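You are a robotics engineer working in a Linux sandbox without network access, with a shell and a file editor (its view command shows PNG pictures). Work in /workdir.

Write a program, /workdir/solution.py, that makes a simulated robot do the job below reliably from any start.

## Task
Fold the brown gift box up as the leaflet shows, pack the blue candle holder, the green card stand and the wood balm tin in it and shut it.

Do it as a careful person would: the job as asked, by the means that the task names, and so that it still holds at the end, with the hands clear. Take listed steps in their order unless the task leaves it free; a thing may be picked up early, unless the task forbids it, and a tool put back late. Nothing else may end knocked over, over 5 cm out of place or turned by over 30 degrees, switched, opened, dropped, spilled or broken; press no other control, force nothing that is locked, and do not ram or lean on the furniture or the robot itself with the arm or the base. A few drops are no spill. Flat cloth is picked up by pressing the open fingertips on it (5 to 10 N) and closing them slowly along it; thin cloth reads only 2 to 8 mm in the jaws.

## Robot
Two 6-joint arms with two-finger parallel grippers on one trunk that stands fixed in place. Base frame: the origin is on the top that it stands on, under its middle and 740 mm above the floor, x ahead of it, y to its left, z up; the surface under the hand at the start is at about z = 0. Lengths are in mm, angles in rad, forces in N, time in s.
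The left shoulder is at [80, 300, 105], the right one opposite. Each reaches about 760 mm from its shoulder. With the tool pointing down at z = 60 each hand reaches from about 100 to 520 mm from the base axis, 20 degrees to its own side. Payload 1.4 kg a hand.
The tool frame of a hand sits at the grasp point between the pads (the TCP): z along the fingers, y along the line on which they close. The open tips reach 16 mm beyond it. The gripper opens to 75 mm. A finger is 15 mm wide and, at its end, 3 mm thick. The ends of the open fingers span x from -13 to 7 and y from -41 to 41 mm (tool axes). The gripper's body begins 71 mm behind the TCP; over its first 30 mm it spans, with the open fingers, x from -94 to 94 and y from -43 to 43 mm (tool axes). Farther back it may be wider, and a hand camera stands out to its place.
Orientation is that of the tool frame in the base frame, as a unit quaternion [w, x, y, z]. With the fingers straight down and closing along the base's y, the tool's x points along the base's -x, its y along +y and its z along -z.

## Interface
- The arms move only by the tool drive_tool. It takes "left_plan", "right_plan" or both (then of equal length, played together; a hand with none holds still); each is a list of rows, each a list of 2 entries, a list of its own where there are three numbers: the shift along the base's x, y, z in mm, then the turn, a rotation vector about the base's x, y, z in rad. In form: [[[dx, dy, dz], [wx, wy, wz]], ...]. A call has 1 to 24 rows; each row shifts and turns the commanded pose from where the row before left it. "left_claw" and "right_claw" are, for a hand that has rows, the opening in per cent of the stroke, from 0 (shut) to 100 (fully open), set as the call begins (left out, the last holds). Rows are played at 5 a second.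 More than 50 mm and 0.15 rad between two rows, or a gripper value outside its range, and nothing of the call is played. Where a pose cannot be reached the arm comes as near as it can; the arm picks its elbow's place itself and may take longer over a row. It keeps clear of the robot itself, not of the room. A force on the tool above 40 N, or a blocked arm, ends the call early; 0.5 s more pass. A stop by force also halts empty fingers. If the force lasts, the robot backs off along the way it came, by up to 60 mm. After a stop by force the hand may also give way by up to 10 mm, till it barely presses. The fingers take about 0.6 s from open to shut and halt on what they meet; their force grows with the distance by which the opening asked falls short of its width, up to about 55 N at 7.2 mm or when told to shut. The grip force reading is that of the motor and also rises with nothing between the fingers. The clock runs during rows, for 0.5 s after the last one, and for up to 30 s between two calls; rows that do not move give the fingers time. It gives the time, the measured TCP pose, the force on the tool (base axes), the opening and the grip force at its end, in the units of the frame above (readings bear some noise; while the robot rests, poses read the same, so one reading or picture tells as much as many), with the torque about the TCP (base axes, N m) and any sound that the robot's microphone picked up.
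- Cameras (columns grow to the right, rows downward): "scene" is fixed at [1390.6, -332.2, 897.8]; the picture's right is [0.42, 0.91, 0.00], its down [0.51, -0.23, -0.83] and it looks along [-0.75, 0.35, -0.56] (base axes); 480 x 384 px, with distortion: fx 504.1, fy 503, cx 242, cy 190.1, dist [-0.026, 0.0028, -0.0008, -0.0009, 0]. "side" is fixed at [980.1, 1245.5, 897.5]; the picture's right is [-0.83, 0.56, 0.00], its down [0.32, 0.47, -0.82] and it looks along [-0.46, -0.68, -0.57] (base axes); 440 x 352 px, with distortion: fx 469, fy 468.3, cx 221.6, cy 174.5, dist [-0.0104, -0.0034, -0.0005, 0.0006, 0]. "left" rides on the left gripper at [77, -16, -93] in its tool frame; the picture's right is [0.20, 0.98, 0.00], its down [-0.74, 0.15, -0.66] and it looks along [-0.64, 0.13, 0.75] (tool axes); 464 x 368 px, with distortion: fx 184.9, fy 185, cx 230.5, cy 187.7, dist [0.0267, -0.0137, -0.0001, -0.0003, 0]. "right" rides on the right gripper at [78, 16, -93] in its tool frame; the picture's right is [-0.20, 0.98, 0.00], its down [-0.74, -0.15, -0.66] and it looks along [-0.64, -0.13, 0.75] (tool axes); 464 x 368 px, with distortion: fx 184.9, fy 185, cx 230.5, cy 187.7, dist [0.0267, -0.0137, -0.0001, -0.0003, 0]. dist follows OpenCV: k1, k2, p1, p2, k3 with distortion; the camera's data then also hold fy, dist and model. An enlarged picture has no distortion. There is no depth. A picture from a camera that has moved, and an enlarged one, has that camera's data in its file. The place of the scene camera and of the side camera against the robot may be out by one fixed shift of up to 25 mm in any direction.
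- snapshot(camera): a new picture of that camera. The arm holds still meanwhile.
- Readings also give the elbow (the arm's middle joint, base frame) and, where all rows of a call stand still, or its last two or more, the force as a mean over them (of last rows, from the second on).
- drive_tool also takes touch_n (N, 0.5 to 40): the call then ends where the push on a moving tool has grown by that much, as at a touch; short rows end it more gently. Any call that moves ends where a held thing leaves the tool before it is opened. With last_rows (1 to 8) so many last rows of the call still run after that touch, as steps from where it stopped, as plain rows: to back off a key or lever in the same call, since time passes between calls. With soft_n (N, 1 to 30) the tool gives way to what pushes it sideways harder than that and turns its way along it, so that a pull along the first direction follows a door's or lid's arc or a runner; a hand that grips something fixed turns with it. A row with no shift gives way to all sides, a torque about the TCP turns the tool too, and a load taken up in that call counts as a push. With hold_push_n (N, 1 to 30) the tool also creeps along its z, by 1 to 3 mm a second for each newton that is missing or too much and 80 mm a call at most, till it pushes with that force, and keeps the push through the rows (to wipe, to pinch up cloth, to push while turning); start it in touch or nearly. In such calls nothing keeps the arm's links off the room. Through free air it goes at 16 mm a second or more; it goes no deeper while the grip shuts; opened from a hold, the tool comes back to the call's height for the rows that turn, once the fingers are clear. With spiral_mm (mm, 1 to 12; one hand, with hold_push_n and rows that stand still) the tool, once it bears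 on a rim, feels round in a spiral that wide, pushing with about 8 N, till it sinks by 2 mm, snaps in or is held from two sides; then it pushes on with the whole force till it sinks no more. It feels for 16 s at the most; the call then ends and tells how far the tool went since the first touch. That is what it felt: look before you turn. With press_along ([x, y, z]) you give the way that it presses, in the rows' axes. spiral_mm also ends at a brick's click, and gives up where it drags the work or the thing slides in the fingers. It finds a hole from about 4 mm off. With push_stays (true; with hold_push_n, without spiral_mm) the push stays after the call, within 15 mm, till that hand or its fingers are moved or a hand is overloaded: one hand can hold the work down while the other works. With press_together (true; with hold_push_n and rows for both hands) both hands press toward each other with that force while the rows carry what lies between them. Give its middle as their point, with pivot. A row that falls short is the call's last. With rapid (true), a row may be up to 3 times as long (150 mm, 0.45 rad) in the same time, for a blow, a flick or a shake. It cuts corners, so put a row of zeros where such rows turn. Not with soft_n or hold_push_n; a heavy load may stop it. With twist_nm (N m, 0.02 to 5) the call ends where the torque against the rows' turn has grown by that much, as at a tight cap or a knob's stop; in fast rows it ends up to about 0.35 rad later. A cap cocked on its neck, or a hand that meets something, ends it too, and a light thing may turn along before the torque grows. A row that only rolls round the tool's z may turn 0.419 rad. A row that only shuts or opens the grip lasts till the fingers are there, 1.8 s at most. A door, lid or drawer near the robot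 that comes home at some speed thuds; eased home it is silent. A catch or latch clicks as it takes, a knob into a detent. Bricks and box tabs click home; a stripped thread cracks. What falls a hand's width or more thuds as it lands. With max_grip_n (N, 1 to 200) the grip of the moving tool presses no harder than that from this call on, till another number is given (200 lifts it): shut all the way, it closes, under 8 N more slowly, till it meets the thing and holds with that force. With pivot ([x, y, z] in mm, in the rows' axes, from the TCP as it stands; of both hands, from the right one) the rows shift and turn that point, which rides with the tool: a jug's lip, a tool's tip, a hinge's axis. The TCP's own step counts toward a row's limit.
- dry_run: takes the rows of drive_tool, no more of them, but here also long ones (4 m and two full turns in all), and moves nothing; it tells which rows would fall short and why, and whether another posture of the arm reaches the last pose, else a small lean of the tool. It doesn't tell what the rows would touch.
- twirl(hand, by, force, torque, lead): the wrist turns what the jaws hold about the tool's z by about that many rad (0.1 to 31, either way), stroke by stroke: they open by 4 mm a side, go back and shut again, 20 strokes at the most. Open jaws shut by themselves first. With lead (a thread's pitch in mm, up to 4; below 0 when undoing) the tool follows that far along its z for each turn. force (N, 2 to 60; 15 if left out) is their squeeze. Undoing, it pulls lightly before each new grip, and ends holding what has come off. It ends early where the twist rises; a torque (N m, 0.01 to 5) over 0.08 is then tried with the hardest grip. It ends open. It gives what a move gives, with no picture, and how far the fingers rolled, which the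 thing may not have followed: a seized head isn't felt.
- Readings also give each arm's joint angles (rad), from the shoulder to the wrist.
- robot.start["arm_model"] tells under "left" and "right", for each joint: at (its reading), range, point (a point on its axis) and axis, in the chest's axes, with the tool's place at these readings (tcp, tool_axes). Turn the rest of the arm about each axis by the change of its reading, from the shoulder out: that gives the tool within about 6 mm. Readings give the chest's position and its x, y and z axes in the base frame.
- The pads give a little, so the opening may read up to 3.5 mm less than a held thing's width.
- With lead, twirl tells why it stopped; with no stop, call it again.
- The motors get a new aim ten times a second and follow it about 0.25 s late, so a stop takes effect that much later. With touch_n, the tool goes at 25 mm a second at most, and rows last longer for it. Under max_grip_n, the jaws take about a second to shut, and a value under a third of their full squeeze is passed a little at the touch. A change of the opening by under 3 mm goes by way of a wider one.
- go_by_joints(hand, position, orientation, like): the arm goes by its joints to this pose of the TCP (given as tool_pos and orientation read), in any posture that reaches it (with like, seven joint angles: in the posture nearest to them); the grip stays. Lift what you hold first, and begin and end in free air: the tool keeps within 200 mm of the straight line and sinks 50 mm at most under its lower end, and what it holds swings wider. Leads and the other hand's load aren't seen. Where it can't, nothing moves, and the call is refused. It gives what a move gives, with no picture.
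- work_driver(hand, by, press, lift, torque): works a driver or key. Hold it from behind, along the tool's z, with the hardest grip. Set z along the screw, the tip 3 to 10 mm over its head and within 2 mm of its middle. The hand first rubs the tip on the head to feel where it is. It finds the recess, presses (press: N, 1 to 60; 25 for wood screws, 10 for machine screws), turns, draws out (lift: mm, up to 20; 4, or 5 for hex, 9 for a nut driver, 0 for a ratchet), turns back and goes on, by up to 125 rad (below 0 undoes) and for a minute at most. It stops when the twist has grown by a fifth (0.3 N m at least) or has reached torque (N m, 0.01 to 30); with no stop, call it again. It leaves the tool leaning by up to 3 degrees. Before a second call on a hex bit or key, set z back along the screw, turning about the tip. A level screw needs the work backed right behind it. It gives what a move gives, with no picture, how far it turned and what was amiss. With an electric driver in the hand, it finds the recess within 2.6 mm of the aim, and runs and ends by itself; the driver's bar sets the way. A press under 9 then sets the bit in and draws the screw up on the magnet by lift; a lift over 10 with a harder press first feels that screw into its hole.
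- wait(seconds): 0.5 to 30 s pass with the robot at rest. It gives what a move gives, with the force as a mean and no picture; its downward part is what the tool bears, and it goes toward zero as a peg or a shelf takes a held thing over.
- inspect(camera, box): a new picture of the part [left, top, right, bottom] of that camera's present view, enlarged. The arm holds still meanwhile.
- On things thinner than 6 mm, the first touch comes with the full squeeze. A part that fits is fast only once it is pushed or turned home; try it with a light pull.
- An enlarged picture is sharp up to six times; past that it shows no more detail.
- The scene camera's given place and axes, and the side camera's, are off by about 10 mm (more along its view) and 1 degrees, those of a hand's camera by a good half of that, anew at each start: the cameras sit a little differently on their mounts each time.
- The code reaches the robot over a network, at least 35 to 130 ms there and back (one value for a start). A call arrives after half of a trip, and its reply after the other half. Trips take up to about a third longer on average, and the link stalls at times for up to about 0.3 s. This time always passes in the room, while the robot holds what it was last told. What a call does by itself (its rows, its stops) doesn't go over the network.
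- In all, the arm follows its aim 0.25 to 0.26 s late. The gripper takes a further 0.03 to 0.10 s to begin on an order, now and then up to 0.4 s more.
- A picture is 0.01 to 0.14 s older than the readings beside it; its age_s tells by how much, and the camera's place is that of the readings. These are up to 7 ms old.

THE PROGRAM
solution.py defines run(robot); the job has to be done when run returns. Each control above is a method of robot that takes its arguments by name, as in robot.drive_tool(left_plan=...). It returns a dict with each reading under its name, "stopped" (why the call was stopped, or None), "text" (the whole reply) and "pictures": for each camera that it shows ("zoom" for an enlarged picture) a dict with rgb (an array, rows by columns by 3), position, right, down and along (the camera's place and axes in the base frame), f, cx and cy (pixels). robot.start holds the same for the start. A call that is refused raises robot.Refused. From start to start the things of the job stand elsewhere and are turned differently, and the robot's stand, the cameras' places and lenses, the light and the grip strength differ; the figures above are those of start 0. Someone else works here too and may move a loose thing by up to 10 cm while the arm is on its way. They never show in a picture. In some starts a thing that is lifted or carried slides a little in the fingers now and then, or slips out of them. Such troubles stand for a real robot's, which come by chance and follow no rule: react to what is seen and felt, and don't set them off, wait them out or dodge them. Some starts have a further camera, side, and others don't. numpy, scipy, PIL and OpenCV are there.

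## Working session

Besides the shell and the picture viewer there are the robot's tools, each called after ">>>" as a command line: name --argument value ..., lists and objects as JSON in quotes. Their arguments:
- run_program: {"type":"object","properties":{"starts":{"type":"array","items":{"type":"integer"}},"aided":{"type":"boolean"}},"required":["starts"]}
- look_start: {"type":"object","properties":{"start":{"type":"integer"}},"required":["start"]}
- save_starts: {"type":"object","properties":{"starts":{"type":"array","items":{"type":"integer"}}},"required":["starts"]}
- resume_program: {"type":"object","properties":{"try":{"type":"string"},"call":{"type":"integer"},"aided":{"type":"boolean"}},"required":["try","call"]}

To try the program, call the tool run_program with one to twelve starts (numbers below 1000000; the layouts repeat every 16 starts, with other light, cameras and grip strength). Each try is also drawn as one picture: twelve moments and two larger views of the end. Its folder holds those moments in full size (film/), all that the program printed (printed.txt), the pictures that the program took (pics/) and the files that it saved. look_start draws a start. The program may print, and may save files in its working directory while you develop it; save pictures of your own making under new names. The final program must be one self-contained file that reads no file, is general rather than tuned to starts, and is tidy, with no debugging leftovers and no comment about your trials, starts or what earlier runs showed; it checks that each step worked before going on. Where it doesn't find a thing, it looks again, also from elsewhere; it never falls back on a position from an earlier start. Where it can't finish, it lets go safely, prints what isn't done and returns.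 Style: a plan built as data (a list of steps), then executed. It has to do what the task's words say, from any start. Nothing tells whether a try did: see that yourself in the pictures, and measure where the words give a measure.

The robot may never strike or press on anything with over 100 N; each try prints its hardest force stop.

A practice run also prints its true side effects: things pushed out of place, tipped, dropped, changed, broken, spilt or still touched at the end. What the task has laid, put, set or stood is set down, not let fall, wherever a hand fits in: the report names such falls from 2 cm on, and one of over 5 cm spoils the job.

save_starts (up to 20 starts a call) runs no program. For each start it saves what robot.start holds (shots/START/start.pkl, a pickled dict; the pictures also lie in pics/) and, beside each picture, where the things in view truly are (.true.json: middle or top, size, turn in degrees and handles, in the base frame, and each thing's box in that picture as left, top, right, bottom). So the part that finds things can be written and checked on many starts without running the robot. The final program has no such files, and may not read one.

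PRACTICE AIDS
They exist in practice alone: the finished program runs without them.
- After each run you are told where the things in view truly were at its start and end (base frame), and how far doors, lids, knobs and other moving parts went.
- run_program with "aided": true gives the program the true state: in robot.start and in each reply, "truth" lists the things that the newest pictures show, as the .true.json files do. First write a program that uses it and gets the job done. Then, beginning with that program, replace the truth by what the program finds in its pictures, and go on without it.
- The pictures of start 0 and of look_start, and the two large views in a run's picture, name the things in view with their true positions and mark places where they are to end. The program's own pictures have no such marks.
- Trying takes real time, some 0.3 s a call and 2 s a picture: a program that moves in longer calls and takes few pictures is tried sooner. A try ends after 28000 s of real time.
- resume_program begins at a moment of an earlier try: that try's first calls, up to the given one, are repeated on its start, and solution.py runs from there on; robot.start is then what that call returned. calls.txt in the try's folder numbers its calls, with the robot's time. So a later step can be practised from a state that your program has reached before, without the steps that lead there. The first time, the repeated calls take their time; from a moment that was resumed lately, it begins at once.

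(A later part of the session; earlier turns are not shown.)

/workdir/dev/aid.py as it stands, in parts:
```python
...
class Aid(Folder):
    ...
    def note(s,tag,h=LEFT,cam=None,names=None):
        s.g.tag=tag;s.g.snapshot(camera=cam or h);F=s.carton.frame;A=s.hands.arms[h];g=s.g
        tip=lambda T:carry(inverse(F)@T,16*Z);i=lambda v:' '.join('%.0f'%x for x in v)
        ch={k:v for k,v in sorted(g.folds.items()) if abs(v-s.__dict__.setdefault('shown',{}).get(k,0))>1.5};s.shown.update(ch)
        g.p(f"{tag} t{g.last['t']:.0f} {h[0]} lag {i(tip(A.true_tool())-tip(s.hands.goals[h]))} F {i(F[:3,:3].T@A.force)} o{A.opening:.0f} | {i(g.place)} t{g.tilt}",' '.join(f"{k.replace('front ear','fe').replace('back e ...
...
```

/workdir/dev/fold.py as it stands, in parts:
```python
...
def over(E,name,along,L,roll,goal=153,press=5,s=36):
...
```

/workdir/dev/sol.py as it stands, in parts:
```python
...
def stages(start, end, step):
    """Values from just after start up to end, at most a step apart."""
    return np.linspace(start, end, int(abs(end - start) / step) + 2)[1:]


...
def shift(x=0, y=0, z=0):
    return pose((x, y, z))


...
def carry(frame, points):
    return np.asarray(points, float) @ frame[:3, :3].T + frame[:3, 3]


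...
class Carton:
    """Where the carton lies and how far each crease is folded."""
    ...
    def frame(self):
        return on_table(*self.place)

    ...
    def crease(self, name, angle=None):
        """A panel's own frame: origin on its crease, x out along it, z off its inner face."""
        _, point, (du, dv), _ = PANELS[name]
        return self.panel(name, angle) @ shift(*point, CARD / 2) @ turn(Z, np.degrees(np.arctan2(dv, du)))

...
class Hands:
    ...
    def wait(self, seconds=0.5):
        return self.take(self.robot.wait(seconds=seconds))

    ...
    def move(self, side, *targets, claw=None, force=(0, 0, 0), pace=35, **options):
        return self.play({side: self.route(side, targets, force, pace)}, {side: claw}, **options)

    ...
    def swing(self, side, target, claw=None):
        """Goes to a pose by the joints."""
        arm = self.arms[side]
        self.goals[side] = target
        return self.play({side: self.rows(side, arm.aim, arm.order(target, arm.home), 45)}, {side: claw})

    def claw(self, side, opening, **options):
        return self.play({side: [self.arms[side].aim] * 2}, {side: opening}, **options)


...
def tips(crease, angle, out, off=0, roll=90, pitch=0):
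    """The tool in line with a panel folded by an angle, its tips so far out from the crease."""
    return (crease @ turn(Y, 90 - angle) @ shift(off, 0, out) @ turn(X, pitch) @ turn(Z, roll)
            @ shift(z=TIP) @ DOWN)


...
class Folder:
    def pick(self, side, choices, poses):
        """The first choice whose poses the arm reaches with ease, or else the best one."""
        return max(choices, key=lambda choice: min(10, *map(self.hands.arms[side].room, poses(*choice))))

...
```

>>> resume_program --try "040_start5" --call 188 --aided true

```text
start 5: the program ran to its end; ended at 257 s after 37 calls; force stops 0; side effects: carton inner is still touched; picture: runs/042_start5/film.png
truly, at the start (base frame, mm): brown gift box middle [338.0, 247.0, 2.0], turned 113.0 degrees; blue candle holder middle [324.0, -17.0, 14.0], turned 84.0 degrees; brown gift box inside top [336.0, 246.0, 3.0], turned 113.0 degrees; green card stand middle [409.0, -26.0, 14.0], turned 84.0 degrees; wood balm tin middle [494.0, -34.0, 14.0], turned 84.0 degrees; folded green t-shirt middle [455.0, -245.0, 31.0], turned 91.0 degrees; brown gift box front wall middle [436.0, 288.0, 2.0], turned to -0.0 degrees (shut 90.0, open 0.0); folded green t-shirt middle [445.0, -249.0, 10.0], turned 89.0 degrees; brown gift box wall top middle [462.0, 299.0, 2.0], turned to -0.0 degrees (shut 90.0, open 0.0); brown gift box inner wall middle [487.0, 309.0, 2.0], turned to 0.0 degrees (shut 90.0, open 0.0); brown gift box right front ear middle [394.0, 391.0, 2.0], turned to -0.0 degrees (shut 90.0, open 0.0); brown gift box right side middle [295.0, 349.0, 2.0], turned to 0.0 degrees (shut 90.0, open 0.0); brown gift box left front ear middle [480.0, 186.0, 2.0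], turned to -0.0 degrees (shut 90.0, open 0.0); brown gift box left side middle [381.0, 144.0, 2.0], turned to 0.0 degrees (shut 90.0, open 0.0); blue t-shirt middle [208.0, -283.0, 31.0], its own corners (two of the hem, then the upper outer ends) [[285.0, -276.0, 1.0], [213.0, -286.0, 1.0], [157.0, -182.0, 1.0], [262.0, -358.0, 1.0]], the middle of its top edge [123.0, -259.0, 5.0], 20% lying open; brown gift box back wall middle [240.0, 205.0, 2.0], turned to -0.0 degrees (shut 90.0, open 0.0)
truly, at the end (base frame, mm): brown gift box middle [406.0, 430.0, 14.0], turned -21.0 degrees; blue candle holder middle [324.0, -17.0, 14.0], turned 84.0 degrees; brown gift box inside top [407.0, 432.0, 15.0], turned -21.0 degrees; green card stand middle [409.0, -26.0, 14.0], turned 84.0 degrees; wood balm tin middle [494.0, -34.0, 14.0], turned 84.0 degrees; brown gift box inner wall middle [350.0, 283.0, 48.0], turned to 2.3 degrees (shut 90.0, open 0.0); brown gift box wall top middle [359.0, 306.0, 36.0], turned to 11.4 degrees (shut 90.0, open 0.0); brown gift box front wall middle [369.0, 332.0, 31.0], turned to 2.0 degrees (shut 90.0, open 0.0); brown gift box left side middle [324.0, 465.0, 38.0], turned to 85.0 degrees (shut 90.0, open 0.0); brown gift box left front ear middle [322.0, 377.0, 53.0], turned to 78.5 degrees (shut 90.0, open 0.0); brown gift box right front ear middle [435.0, 335.0, 53.0], turned to 79.5 degrees (shut 90.0, open 0.0); brown gift box right side middle [491.0, 402.0, 38.0], turned to 83.9 degrees (shut 90.0, open 0.0); brown gift box left back ear middle [379.0, 535.0, 27.0], turned to 74.1 degrees (shut 90.0, open 0.0); brown gift box right back ear middle [497.0, 492.0, 28.0], turned to 71.0 degrees (shut 90.0, open 0.0); brown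 gift box back wall middle [443.0, 528.0, 2.0], turned to 8.6 degrees (shut 90.0, open 0.0); brown gift box lid middle [479.0, 623.0, 2.0], turned to 0.1 degrees (shut 90.0, open 0.0)
truly, parts that move: brown gift box front wall turns from 90 (shut) to 0 (open) degrees: -0 at the start, -0.7 to 4.1 on the way, 2 at the end; brown gift box wall top turns from 90 (shut) to 0 (open) degrees: -0 at the start, -0.4 to 26.9 on the way, 11.4 at the end; brown gift box inner wall turns from 90 (shut) to 0 (open) degrees: 0 at the start, 0 to 14.8 on the way, 2.3 at the end; brown gift box right front ear turns from 90 (shut) to 0 (open) degrees: -0 at the start, -9.8 to 155.2 on the way, 79.5 at the end; brown gift box right side turns from 90 (shut) to 0 (open) degrees: 0 at the start, 0 to 91.9 on the way, 83.9 at the end; brown gift box left front ear turns from 90 (shut) to 0 (open) degrees: -0 at the start, -18.2 to 152.9 on the way, 78.5 at the end; brown gift box left side turns from 90 (shut) to 0 (open) degrees: 0 at the start, 0 to 91.8 on the way, 85 at the end; brown gift box back wall turns from 90 (shut) to 0 (open) degrees: -0 at the start, -1.1 to 15.7 on the way, 8.6 at the end
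```

```bash
cd /workdir; ./o -6,-3,-1 3 0.8
```

```text
== runs/042_start5
in t231 l lag 3 0 2 F -2 2 0 o24 | 377 329 -104 t0 be+=79 be-=80 fe+=80 fe-=78 side+=85 side-=88
seized 85.4 p0 a-30 r90 moved 1 out 32 t234 l lag 2 1 4 F 1 -1 0 o2 | 379 331 -106 t1 
under t243 r lag 5 -1 -5 F 2 -0 0 o0 | 371 331 -105 t0 front=3 top=2
pinned t247 l lag -4 -1 -2 F -3 -1 20 o74 | 372 331 -105 t1 be+=71 be-=73 front=1 side+=92 side-=91
30 t249 r lag 14 1 -16 F 6 -1 1 o0 | 373 335 -106 t0 be+=69 inner=14 top=27
88 t252 r lag -2 -1 2 F 5 0 -1 o0 | 383 369 -108 t24 back=16 be+=71 front=3 inner=3 lid=6 side+=84 side-=85 top=12
25 t254 r lag 1 -2 -4 F 4 -0 1 o0 | 390 385 -109 t23 
50 t255 r lag 6 -3 -13 F -2 0 -0 o0 | 403 424 -111 t13 back=11 lid=2
75 t257 r lag 9 -2 -18 F -1 0 1 o0 | 406 430 -111 t9 back=9 lid=0
real 51
```

View /workdir/pics/m0.png

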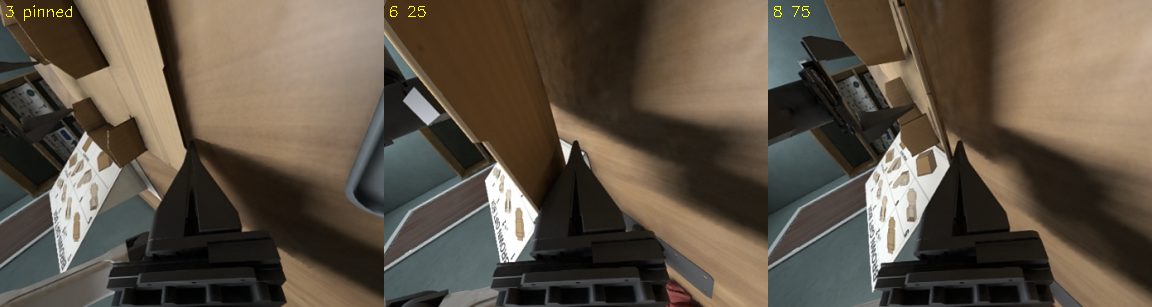

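```bash
cd /workdir
cat > dev/fr.py <<'E'
from aid import *
def hem(f,t,i):
    k=Carton((0,0,0));k.folds.update(front=f,top=t,inner=i);return k.crease('inner')
def kit(robot,src):
    J=Aid(robot,src);H=J.hands;P=J.prong
    def N(t,h=RIGHT): J.note(t,h,RIGHT)
    def L(u,z,l=20,v=0,w=0): return tips(J.carton.frame@shift(u,v,z),90+l,0,w/2)
    def R(u,z,tilt): return P(u,-35,z,tilt,0,-90)
    def U(f,t,i,tilt=55,s=28):
        u,_,z=carry(hem(f,t,i),(s,0,-1.5));return R(u+3*cos(tilt),z-3*sin(tilt),tilt)
    def push(d,F): return J.carton.frame[:3,:3]@[-F*sin(d),0,F*cos(d)]
    return J,H,R,N,L,U,push
E
cat > solution.py <<'E'
import sys; sys.path.insert(0,'/workdir/dev')
from fr import *
@guarded
def run(robot):
    J,H,R,N,L,U,push=kit(robot,'042_start5')
    H.swing(LEFT,L(-10,70),claw=0);H.move(LEFT,L(-10,9));H.move(LEFT,L(-10,4),force=(0,0,-18),pace=4);N('pinned')
    H.move(RIGHT,*[(U(f,7,7,50),push(f+14,1.5)) for f in stages(0,88,10)],pace=12);N('88')
    H.move(RIGHT,(U(91,22,12),push(130,3)),(U(91,42,10),push(155,3)),pace=8);N('143')
    def E(z,r=None): return tips(J.carton.frame@shift(-84,0,z),90,0,0,roll if r is None else r)@shift(2)
    roll,=J.pick(LEFT,[(0,),(180,)],lambda r:[E(40,r)])
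    H.move(LEFT,L(-10,9),L(-30,75));N('unpinned')
    H.swing(LEFT,E(75),claw=75);H.move(LEFT,E(48));H.move(LEFT,E(41),force=(0,0,-8),pace=4);N('ears',LEFT)
    H.move(RIGHT,(U(90,60,10,58),push(170,3)),(U(89,78,10,60),push(180,4)),pace=8);N('177')
    H.move(LEFT,E(75));N('off ears')
    H.swing(LEFT,L(0,85,20,25,56),claw=56);H.move(LEFT,L(38,64,15,25,56));H.move(LEFT,L(38,46,15,25,56),force=(0,0,-4),pace=6);N('took',LEFT)
    H.move(RIGHT,H.goals[RIGHT]@shift(z=-150));N('alone',LEFT)
    for i,l,w,h in((25,5,56,0),(40,0,45,0),(52,0,36,0),(64,0,27,0),(76,0,18,0)):
        u,_,z=carry(hem(89,88,i),(36,0,-1.5));H.move(LEFT,L(u,z,l,25,w),claw=w,force=(0,0,-3),pace=6);N(f'{i}',LEFT)
    H.move(LEFT,L(74,15,0,25,9),claw=0,max_grip_n=200);H.wait();N('shut',LEFT)
    H.claw(LEFT,30);H.move(LEFT,L(64,70,0,25,30));N('off',LEFT)
E
grep -n " 24[23]\.. s" runs/042_start5/calls.txt
```

```text
209:209 242.6 s drive_tool
210:210 242.7 s snapshot
211:211 242.8 s snapshot
```

```bash
cd /workdir; cat solution.py; ls src dev; wc -l src/*.py dev/*.py
```

```text
import sys; sys.path.insert(0,'/workdir/dev')
from fr import *
@guarded
def run(robot):
    J,H,R,N,L,U,push=kit(robot,'042_start5')
    H.swing(LEFT,L(-10,70),claw=0);H.move(LEFT,L(-10,9));H.move(LEFT,L(-10,4),force=(0,0,-18),pace=4);N('pinned')
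    H.move(RIGHT,*[(U(f,7,7,50),push(f+14,1.5)) for f in stages(0,88,10)],pace=12);N('88')
    H.move(RIGHT,(U(91,22,12),push(130,3)),(U(91,42,10),push(155,3)),pace=8);N('143')
    def E(z,r=None): return tips(J.carton.frame@shift(-84,0,z),90,0,0,roll if r is None else r)@shift(2)
    roll,=J.pick(LEFT,[(0,),(180,)],lambda r:[E(40,r)])
    H.move(LEFT,L(-10,9),L(-30,75));N('unpinned')
    H.swing(LEFT,E(75),claw=75);H.move(LEFT,E(48));H.move(LEFT,E(41),force=(0,0,-8),pace=4);N('ears',LEFT)
    H.move(RIGHT,(U(90,60,10,58),push(170,3)),(U(89,78,10,60),push(180,4)),pace=8);N('177')
    H.move(LEFT,E(75));N('off ears')
    H.swing(LEFT,L(0,85,20,25,56),claw=56);H.move(LEFT,L(38,64,15,25,56));H.move(LEFT,L(38,46,15,25,56),force=(0,0,-4),pace=6);N('took',LEFT)
    H.move(RIGHT,H.goals[RIGHT]@shift(z=-150));N('alone',LEFT)
    for i,l,w,h in((25,5,56,0),(40,0,45,0),(52,0,36,0),(64,0,27,0),(76,0,18,0)):
        u,_,z=carry(hem(89,88,i),(36,0,-1.5));H.move(LEFT,L(u,z,l,25,w),claw=w,force=(0,0,-3),pace=6);N(f'{i}',LEFT)
    H.move(LEFT,L(74,15,0,25,9),claw=0,max_grip_n=200);H.wait();N('shut',LEFT)
    H.claw(LEFT,30);H.move(LEFT,L(64,70,0,25,30));N('off',LEFT)
dev:
__pycache__
aid.py
build.py
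draw.py
exp.py
fold.py
fr.py
kin.py
mont.py
rig.py
sol.py
spy.py
t5.py
views.py
vis.py

src:
10_base.py
20_carton.py
30_see.py
32_match.py
40_move.py
60_fold.py
  203 src/10_base.py
  111 src/20_carton.py
   24 src/30_see.py
  164 src/32_match.py
   83 src/40_move.py
  136 src/60_fold.py
   31 dev/aid.py
    3 dev/build.py
   10 dev/draw.py
   32 dev/exp.py
   35 dev/fold.py
   12 dev/fr.py
   38 dev/kin.py
   15 dev/mont.py
   77 dev/rig.py
  719 dev/sol.py
   41 dev/spy.py
   14 dev/t5.py
   41 dev/views.py
   54 dev/vis.py
 1843 total
```

```bash
cd /workdir; cat src/10_base.py src/20_carton.py
```

```text
"""Folds the gift box, packs the candle holder, the card stand and the balm tin, and shuts it.

Lengths are in mm, forces in N, fold angles in degrees and joint angles in rad.
Poses are 4 x 4 matrices.
"""
import cv2
import numpy as np
from scipy.optimize import least_squares
from scipy.spatial.transform import Rotation

X, Y, Z = np.eye(3)
LEFT, RIGHT = "left", "right"


class Trouble(Exception):
    """A step did not work."""


# ---------------------------------------------------------------- geometry

def sin(degrees):
    return np.sin(np.radians(degrees))


def cos(degrees):
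    return np.cos(np.radians(degrees))


def stages(start, end, step):
    """Values from just after start up to end, at most a step apart."""
    return np.linspace(start, end, int(abs(end - start) / step) + 2)[1:]


def unit(vector):
    vector = np.asarray(vector, float)
    return vector / (np.linalg.norm(vector, axis=-1, keepdims=True) + 1e-12)


def cross(a, b):
    a, b = np.asarray(a), np.asarray(b)
    return a[..., [1, 2, 0]] * b[..., [2, 0, 1]] - a[..., [2, 0, 1]] * b[..., [1, 2, 0]]


def pose(position=(0, 0, 0), axes=np.eye(3)):
    result = np.eye(4)
    result[:3, :3], result[:3, 3] = axes, position
    return result


def shift(x=0, y=0, z=0):
    return pose((x, y, z))


def turn(axis, degrees, point=(0, 0, 0)):
    """The rotation about a line through a point."""
    x, y, z = axis
    skew = np.array([[0, -z, y], [z, 0, -x], [-y, x, 0]])
    angle = np.radians(degrees)
    axes = np.eye(3) + np.sin(angle) * skew + (1 - np.cos(angle)) * skew @ skew
    return pose(point - axes @ point, axes)


def twist(six):
    return pose(six[:3], Rotation.from_rotvec(six[3:]).as_matrix())


def untwist(frame):
    return np.r_[frame[:3, 3], Rotation.from_matrix(frame[:3, :3]).as_rotvec()]


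def inverse(frame):
    return pose(-frame[:3, :3].T @ frame[:3, 3], frame[:3, :3].T)


def carry(frame, points):
    return np.asarray(points, float) @ frame[:3, :3].T + frame[:3, 3]


def difference(start, end):
    """Shift and rotation vector, in the outer axes, that lead from one pose to another."""
    return untwist(pose(end[:3, 3] - start[:3, 3], end[:3, :3] @ start[:3, :3].T))


def advance(frame, six):
    return pose(frame[:3, 3] + six[:3], twist(six)[:3, :3] @ frame[:3, :3])


def squared_up(columns):
    return Rotation.from_matrix(np.array(columns, float).T).as_matrix()


def on_table(x, y, heading):
    return shift(x, y) @ turn(Z, heading)


DOWN = turn(Y, 180)


# ---------------------------------------------------------------- arms

JOINTS = [0, 1, 3, 4, 5, 6]
STIFFNESS = np.array([200, 200, 200, 16, 14, 12])  # N m per rad
MOST_TORQUE = np.array([8, 10, 8, 2.5, 2.0, 0.6])  # N m that a working hand adds
WRIST_PLAY = 0.0042  # rad to either side
WRIST_ROOM = 0.06  # rad kept off the end of the wrist's pitch
TIP = 16  # from the TCP to the fingertips
OPEN = 75
# Spread of what the readings hide: joint offsets, the arm's mount and the camera's mount.
ERROR_SPREAD = np.r_[0.008, 0.012, 0.008, [0.035] * 3, [4] * 3, [0.011] * 3, [4] * 3, [0.007] * 3]


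class Arm:
    """Kinematics of one arm, with the errors that its readings do not show."""

    def __init__(self, start, side):
        model, chest = start["arm_model"][side], np.array(start["chest position"])
        self.side = side
        self.home = np.array(model["at"])[JOINTS]
        self.limits = np.array(model["range"])[JOINTS]
        self.points = np.array(model["point"])[JOINTS] + chest
        self.axes = unit(np.array(model["axis"])[JOINTS])
        self.tool = pose(np.array(model["tcp"]) + chest, squared_up(model["tool_axes"]))
        self.errors = np.zeros(len(ERROR_SPREAD))
        self.take(start)
        self.aim = self.joints
        self.mount = inverse(self.forward(self.joints)) @ View(start["pictures"][side]).frame

    def take(self, reply):
        w, *xyz = reply[self.side + "_orientation"]
        tool = pose(reply[self.side + "_tool_pos"], Rotation.from_quat([*xyz, w]).as_matrix())
        self.joints = self.solve(tool, np.array(reply[self.side + "_joint angles"])[JOINTS])
        self.opening = reply[self.side + "_opening"]
        self.force = np.array(reply[self.side + "_contact_force"])

    def chain(self, joints):
        """The tool's pose, and a point on and the direction of each joint's axis."""
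        frame, points, axes = np.eye(4), [], []
        for point, axis, angle in zip(self.points, self.axes, np.degrees(joints - self.home)):
            points.append(carry(frame, point))
            axes.append(frame[:3, :3] @ axis)
            frame = frame @ turn(axis, angle, point)
        return frame @ self.tool, np.array(points), np.array(axes)

    def forward(self, joints):
        return self.chain(joints)[0]

    def solve(self, target, joints):
        for _ in range(60):
            tool, points, axes = self.chain(joints)
            miss = difference(tool, target) * [1, 1, 1, 200, 200, 200]
            if np.linalg.norm(miss) < 0.03:
                break
            slope = np.hstack([cross(axes, tool[:3, 3] - points), 200 * axes])
            step = np.linalg.solve(slope @ slope.T + 20 * np.eye(6), slope @ miss)
            joints = joints + step * min(1, 0.4 / np.abs(step).max())
        return joints

    def room(self, target):
        """By how many degrees the joints stay off their ends with the tool at a pose."""
        joints = self.solve(inverse(self.stand) @ target, self.home)
        miss = np.linalg.norm(difference(self.stand @ self.forward(joints), target)[:3])
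        joints = joints - self.errors[:6]
        return np.degrees(np.minimum(joints - self.limits[:, 0], self.limits[:, 1] - joints).min()) - 20 * miss

    def hidden(self, joints):
        """How far the links stand from what the motors read: offsets, and play taken up by weight."""
        tool, points, axes = self.chain(joints)
        weight_at = 0.37 * points[5] + 0.63 * carry(tool, (-44, 0, -90))
        levers = (cross(weight_at - points[3:5], -Z) * axes[3:5]).sum(1)
        return self.errors[:6] + np.r_[0, 0, 0, WRIST_PLAY * np.tanh(levers / 5), 0]

    @property
    def stand(self):
        return pose(self.points[0]) @ twist(self.errors[6:12]) @ pose(-self.points[0])

    def true_tool(self, joints=None):
        joints = self.joints if joints is None else joints
        return self.stand @ self.forward(joints + self.hidden(joints))

    def true_camera(self, joints):
        return self.true_tool(joints) @ self.mount @ twist(self.errors[12:])

    def order(self, target, near, force=(0, 0, 0)):
        """The motor angles at which the tool truly stands at a pose while its tips exert a force.

        Where the wrist does not bend that far, the tool leans about its tips.
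        """
        target, joints = inverse(self.stand) @ target, near
        for _ in range(8):
            joints = self.solve(target, joints)
            tool, points, axes = self.chain(joints)
            excess = joints[3] + max(0, -self.errors[3]) + WRIST_ROOM - self.limits[3, 1]
            if excess < 0.003:
                break
            target = turn(axes[3], -np.degrees(0.8 * excess), carry(target, TIP * Z)) @ target
        torques = cross(axes, carry(tool, TIP * Z) - points) @ np.asarray(force) / 1000
        motors = joints - self.hidden(joints)
        low, high = self.limits.T + [[0.01], [-0.01]]
        if np.linalg.norm(difference(tool, target)[:3]) > 8 or np.abs(motors - np.clip(motors, low, high)).max() > 0.15:
            raise Trouble(f"the {self.side} hand does not reach there")
        return np.clip(motors + torques / STIFFNESS, low, high)


# ---------------------------------------------------------------- the carton

CARD = 3.0  # thickness


def both_halves(half):
    return half + [(u, -v) for u, v in reversed(half)]


def list_panels():
    """name: (parent, point on the crease, direction away from it, outline) on the flat blank.

    The origin is the middle of the floor; x leads to the front wall and y to the side marked +.
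    """
    panels = {
        "floor": (None, (0, 0), (1, 0), both_halves([(81.5, 86.5), (-81.5, 86.5)])),
        "front": ("floor", (81.5, 0), (1, 0), both_halves([(130.7, 88.2), (81.5, 88.2)])),
        "top": ("front", (130.7, 0), (1, 0), both_halves([(137.4, 84), (130.7, 84)])),
        "inner": ("top", (137.4, 0), (1, 0),
                  both_halves([(184, 30), (187, 32), (187, 64), (184, 66), (184, 81.3), (137.4, 84)])),
        "back": ("floor", (-81.5, 0), (-1, 0), both_halves([(-81.5, 86.6), (-131, 86.6)])),
        "lid": ("back", (-131, 0), (-1, 0), both_halves([(-131, 82.3), (-282.5, 82.3)])),
        "flap": ("lid", (-282.5, 0), (-1, 0), both_halves([(-282.5, 77), (-322.8, 65.5)])),
    }
    paired = {
        "side": ("floor", (0, 86.5), (0, 1), [(78.4, 86.5), (78.4, 135.8), (-78.4, 135.8), (-78.4, 86.5)]),
        "front ear": ("side", (78.4, 86.5), (1, 0),
                      [(78.4, 90), (137.7, 90), (137.7, 124), (118, 133.7), (78.4, 133.7)]),
        "back ear": ("side", (-78.4, 86.5), (-1, 0),
                     [(-78.4, 133.7), (-114.5, 133.7), (-134, 123.7), (-134, 90), (-78.4, 90)]),
        "wing": ("lid", (-206, 82.3), (0, 1),
                 [(-137, 82.3), (-138.6, 90.5), (-144, 99), (-153, 107), (-165.5, 115.5), (-181.4, 123),
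                  (-260, 123), (-275.5, 82.3)]),
    }
    for mark, sign in (("+", 1), ("-", -1)):
        for name, (parent, (u, v), (du, dv), outline) in paired.items():
            panels[name + mark] = (parent + mark if parent in paired else parent, (u, sign * v),
                                   (du, sign * dv), [(a, sign * b) for a, b in outline][::sign])
    return panels


PANELS = list_panels()
NAMES = list(PANELS)
SLOTS = [[(72.6, v - 18.5), (72.6, v + 18.5), (77.3, v + 18.5), (77.3, v - 18.5)] for v in (48, -48)]


class Blank:
    """The flat blank: which panel lies where, and points along its cut edges."""

    def __init__(self):
        self.map = np.full((1400, 1400), -1, np.int16)
        outlines = [(i, panel[3]) for i, panel in enumerate(PANELS.values())]
        for index, outline in outlines + [(-1, slot) for slot in SLOTS]:
            cv2.fillPoly(self.map, [np.round(2 * np.array(outline) + 700).astype(np.int32)], index)
        samples = []
        for index, outline in outlines + [(0, slot) for slot in SLOTS]:
            for a, b in zip(np.array(outline, float), np.roll(outline, -1, 0)):
                count = int(np.linalg.norm(b - a) / 4)
                samples += [(index, *(a + (b - a) * (k + 0.5) / count), CARD, *unit(b - a), 0) for k in range(count)]
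        samples = np.array(samples)
        samples = samples[self.panel_at(samples[:, 1:4] + cross(samples[:, 4:], Z)) < 0]
        self.owner, self.points, self.along = samples[:, 0].astype(int), samples[:, 1:4], samples[:, 4:]
        self.outward = cross(self.along, Z)

    def panel_at(self, points):
        cells = np.clip(np.round(2 * points[..., :2] + 700), 0, 1399).astype(int)
        return self.map[cells[..., 1], cells[..., 0]]


BLANK = Blank()


class Carton:
    """Where the carton lies and how far each crease is folded."""

    def __init__(self, place, folds=None):
        self.place = np.array(place, float)
        self.folds = dict(folds or dict.fromkeys(PANELS, 0.0))

    @property
    def frame(self):
        return on_table(*self.place)

    def panel(self, name, angle=None):
        """Takes points of the flat blank to where this panel has them."""
        parent, point, outward, _ = PANELS[name]
        if parent is None:
            return self.frame
        angle = self.folds[name] if angle is None else angle
        return self.panel(parent) @ turn(cross([*outward, 0], Z), angle, np.array([*point, CARD / 2]))

    def crease(self, name, angle=None):
        """A panel's own frame: origin on its crease, x out along it, z off its inner face."""
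        _, point, (du, dv), _ = PANELS[name]
        return self.panel(name, angle) @ shift(*point, CARD / 2) @ turn(Z, np.degrees(np.arctan2(dv, du)))

    def panels(self):
        return np.array([self.panel(name) for name in PANELS])

    def hides(self, eye, points, owner):
        """Which of the points another panel than their own hides from the eye."""
        hidden = np.zeros(len(points), bool)
        for index, frame in enumerate(self.panels()):
            start, ends = carry(inverse(frame), eye), carry(inverse(frame), points)
            for face in (0, CARD):
                part = (start[2] - face) / (start[2] - ends[:, 2] + 1e-9)
                met = BLANK.panel_at(start + part[:, None] * (ends - start)) == index
                hidden |= met & (part > 0) & (part < 0.995) & (owner != index)
        return hidden
```

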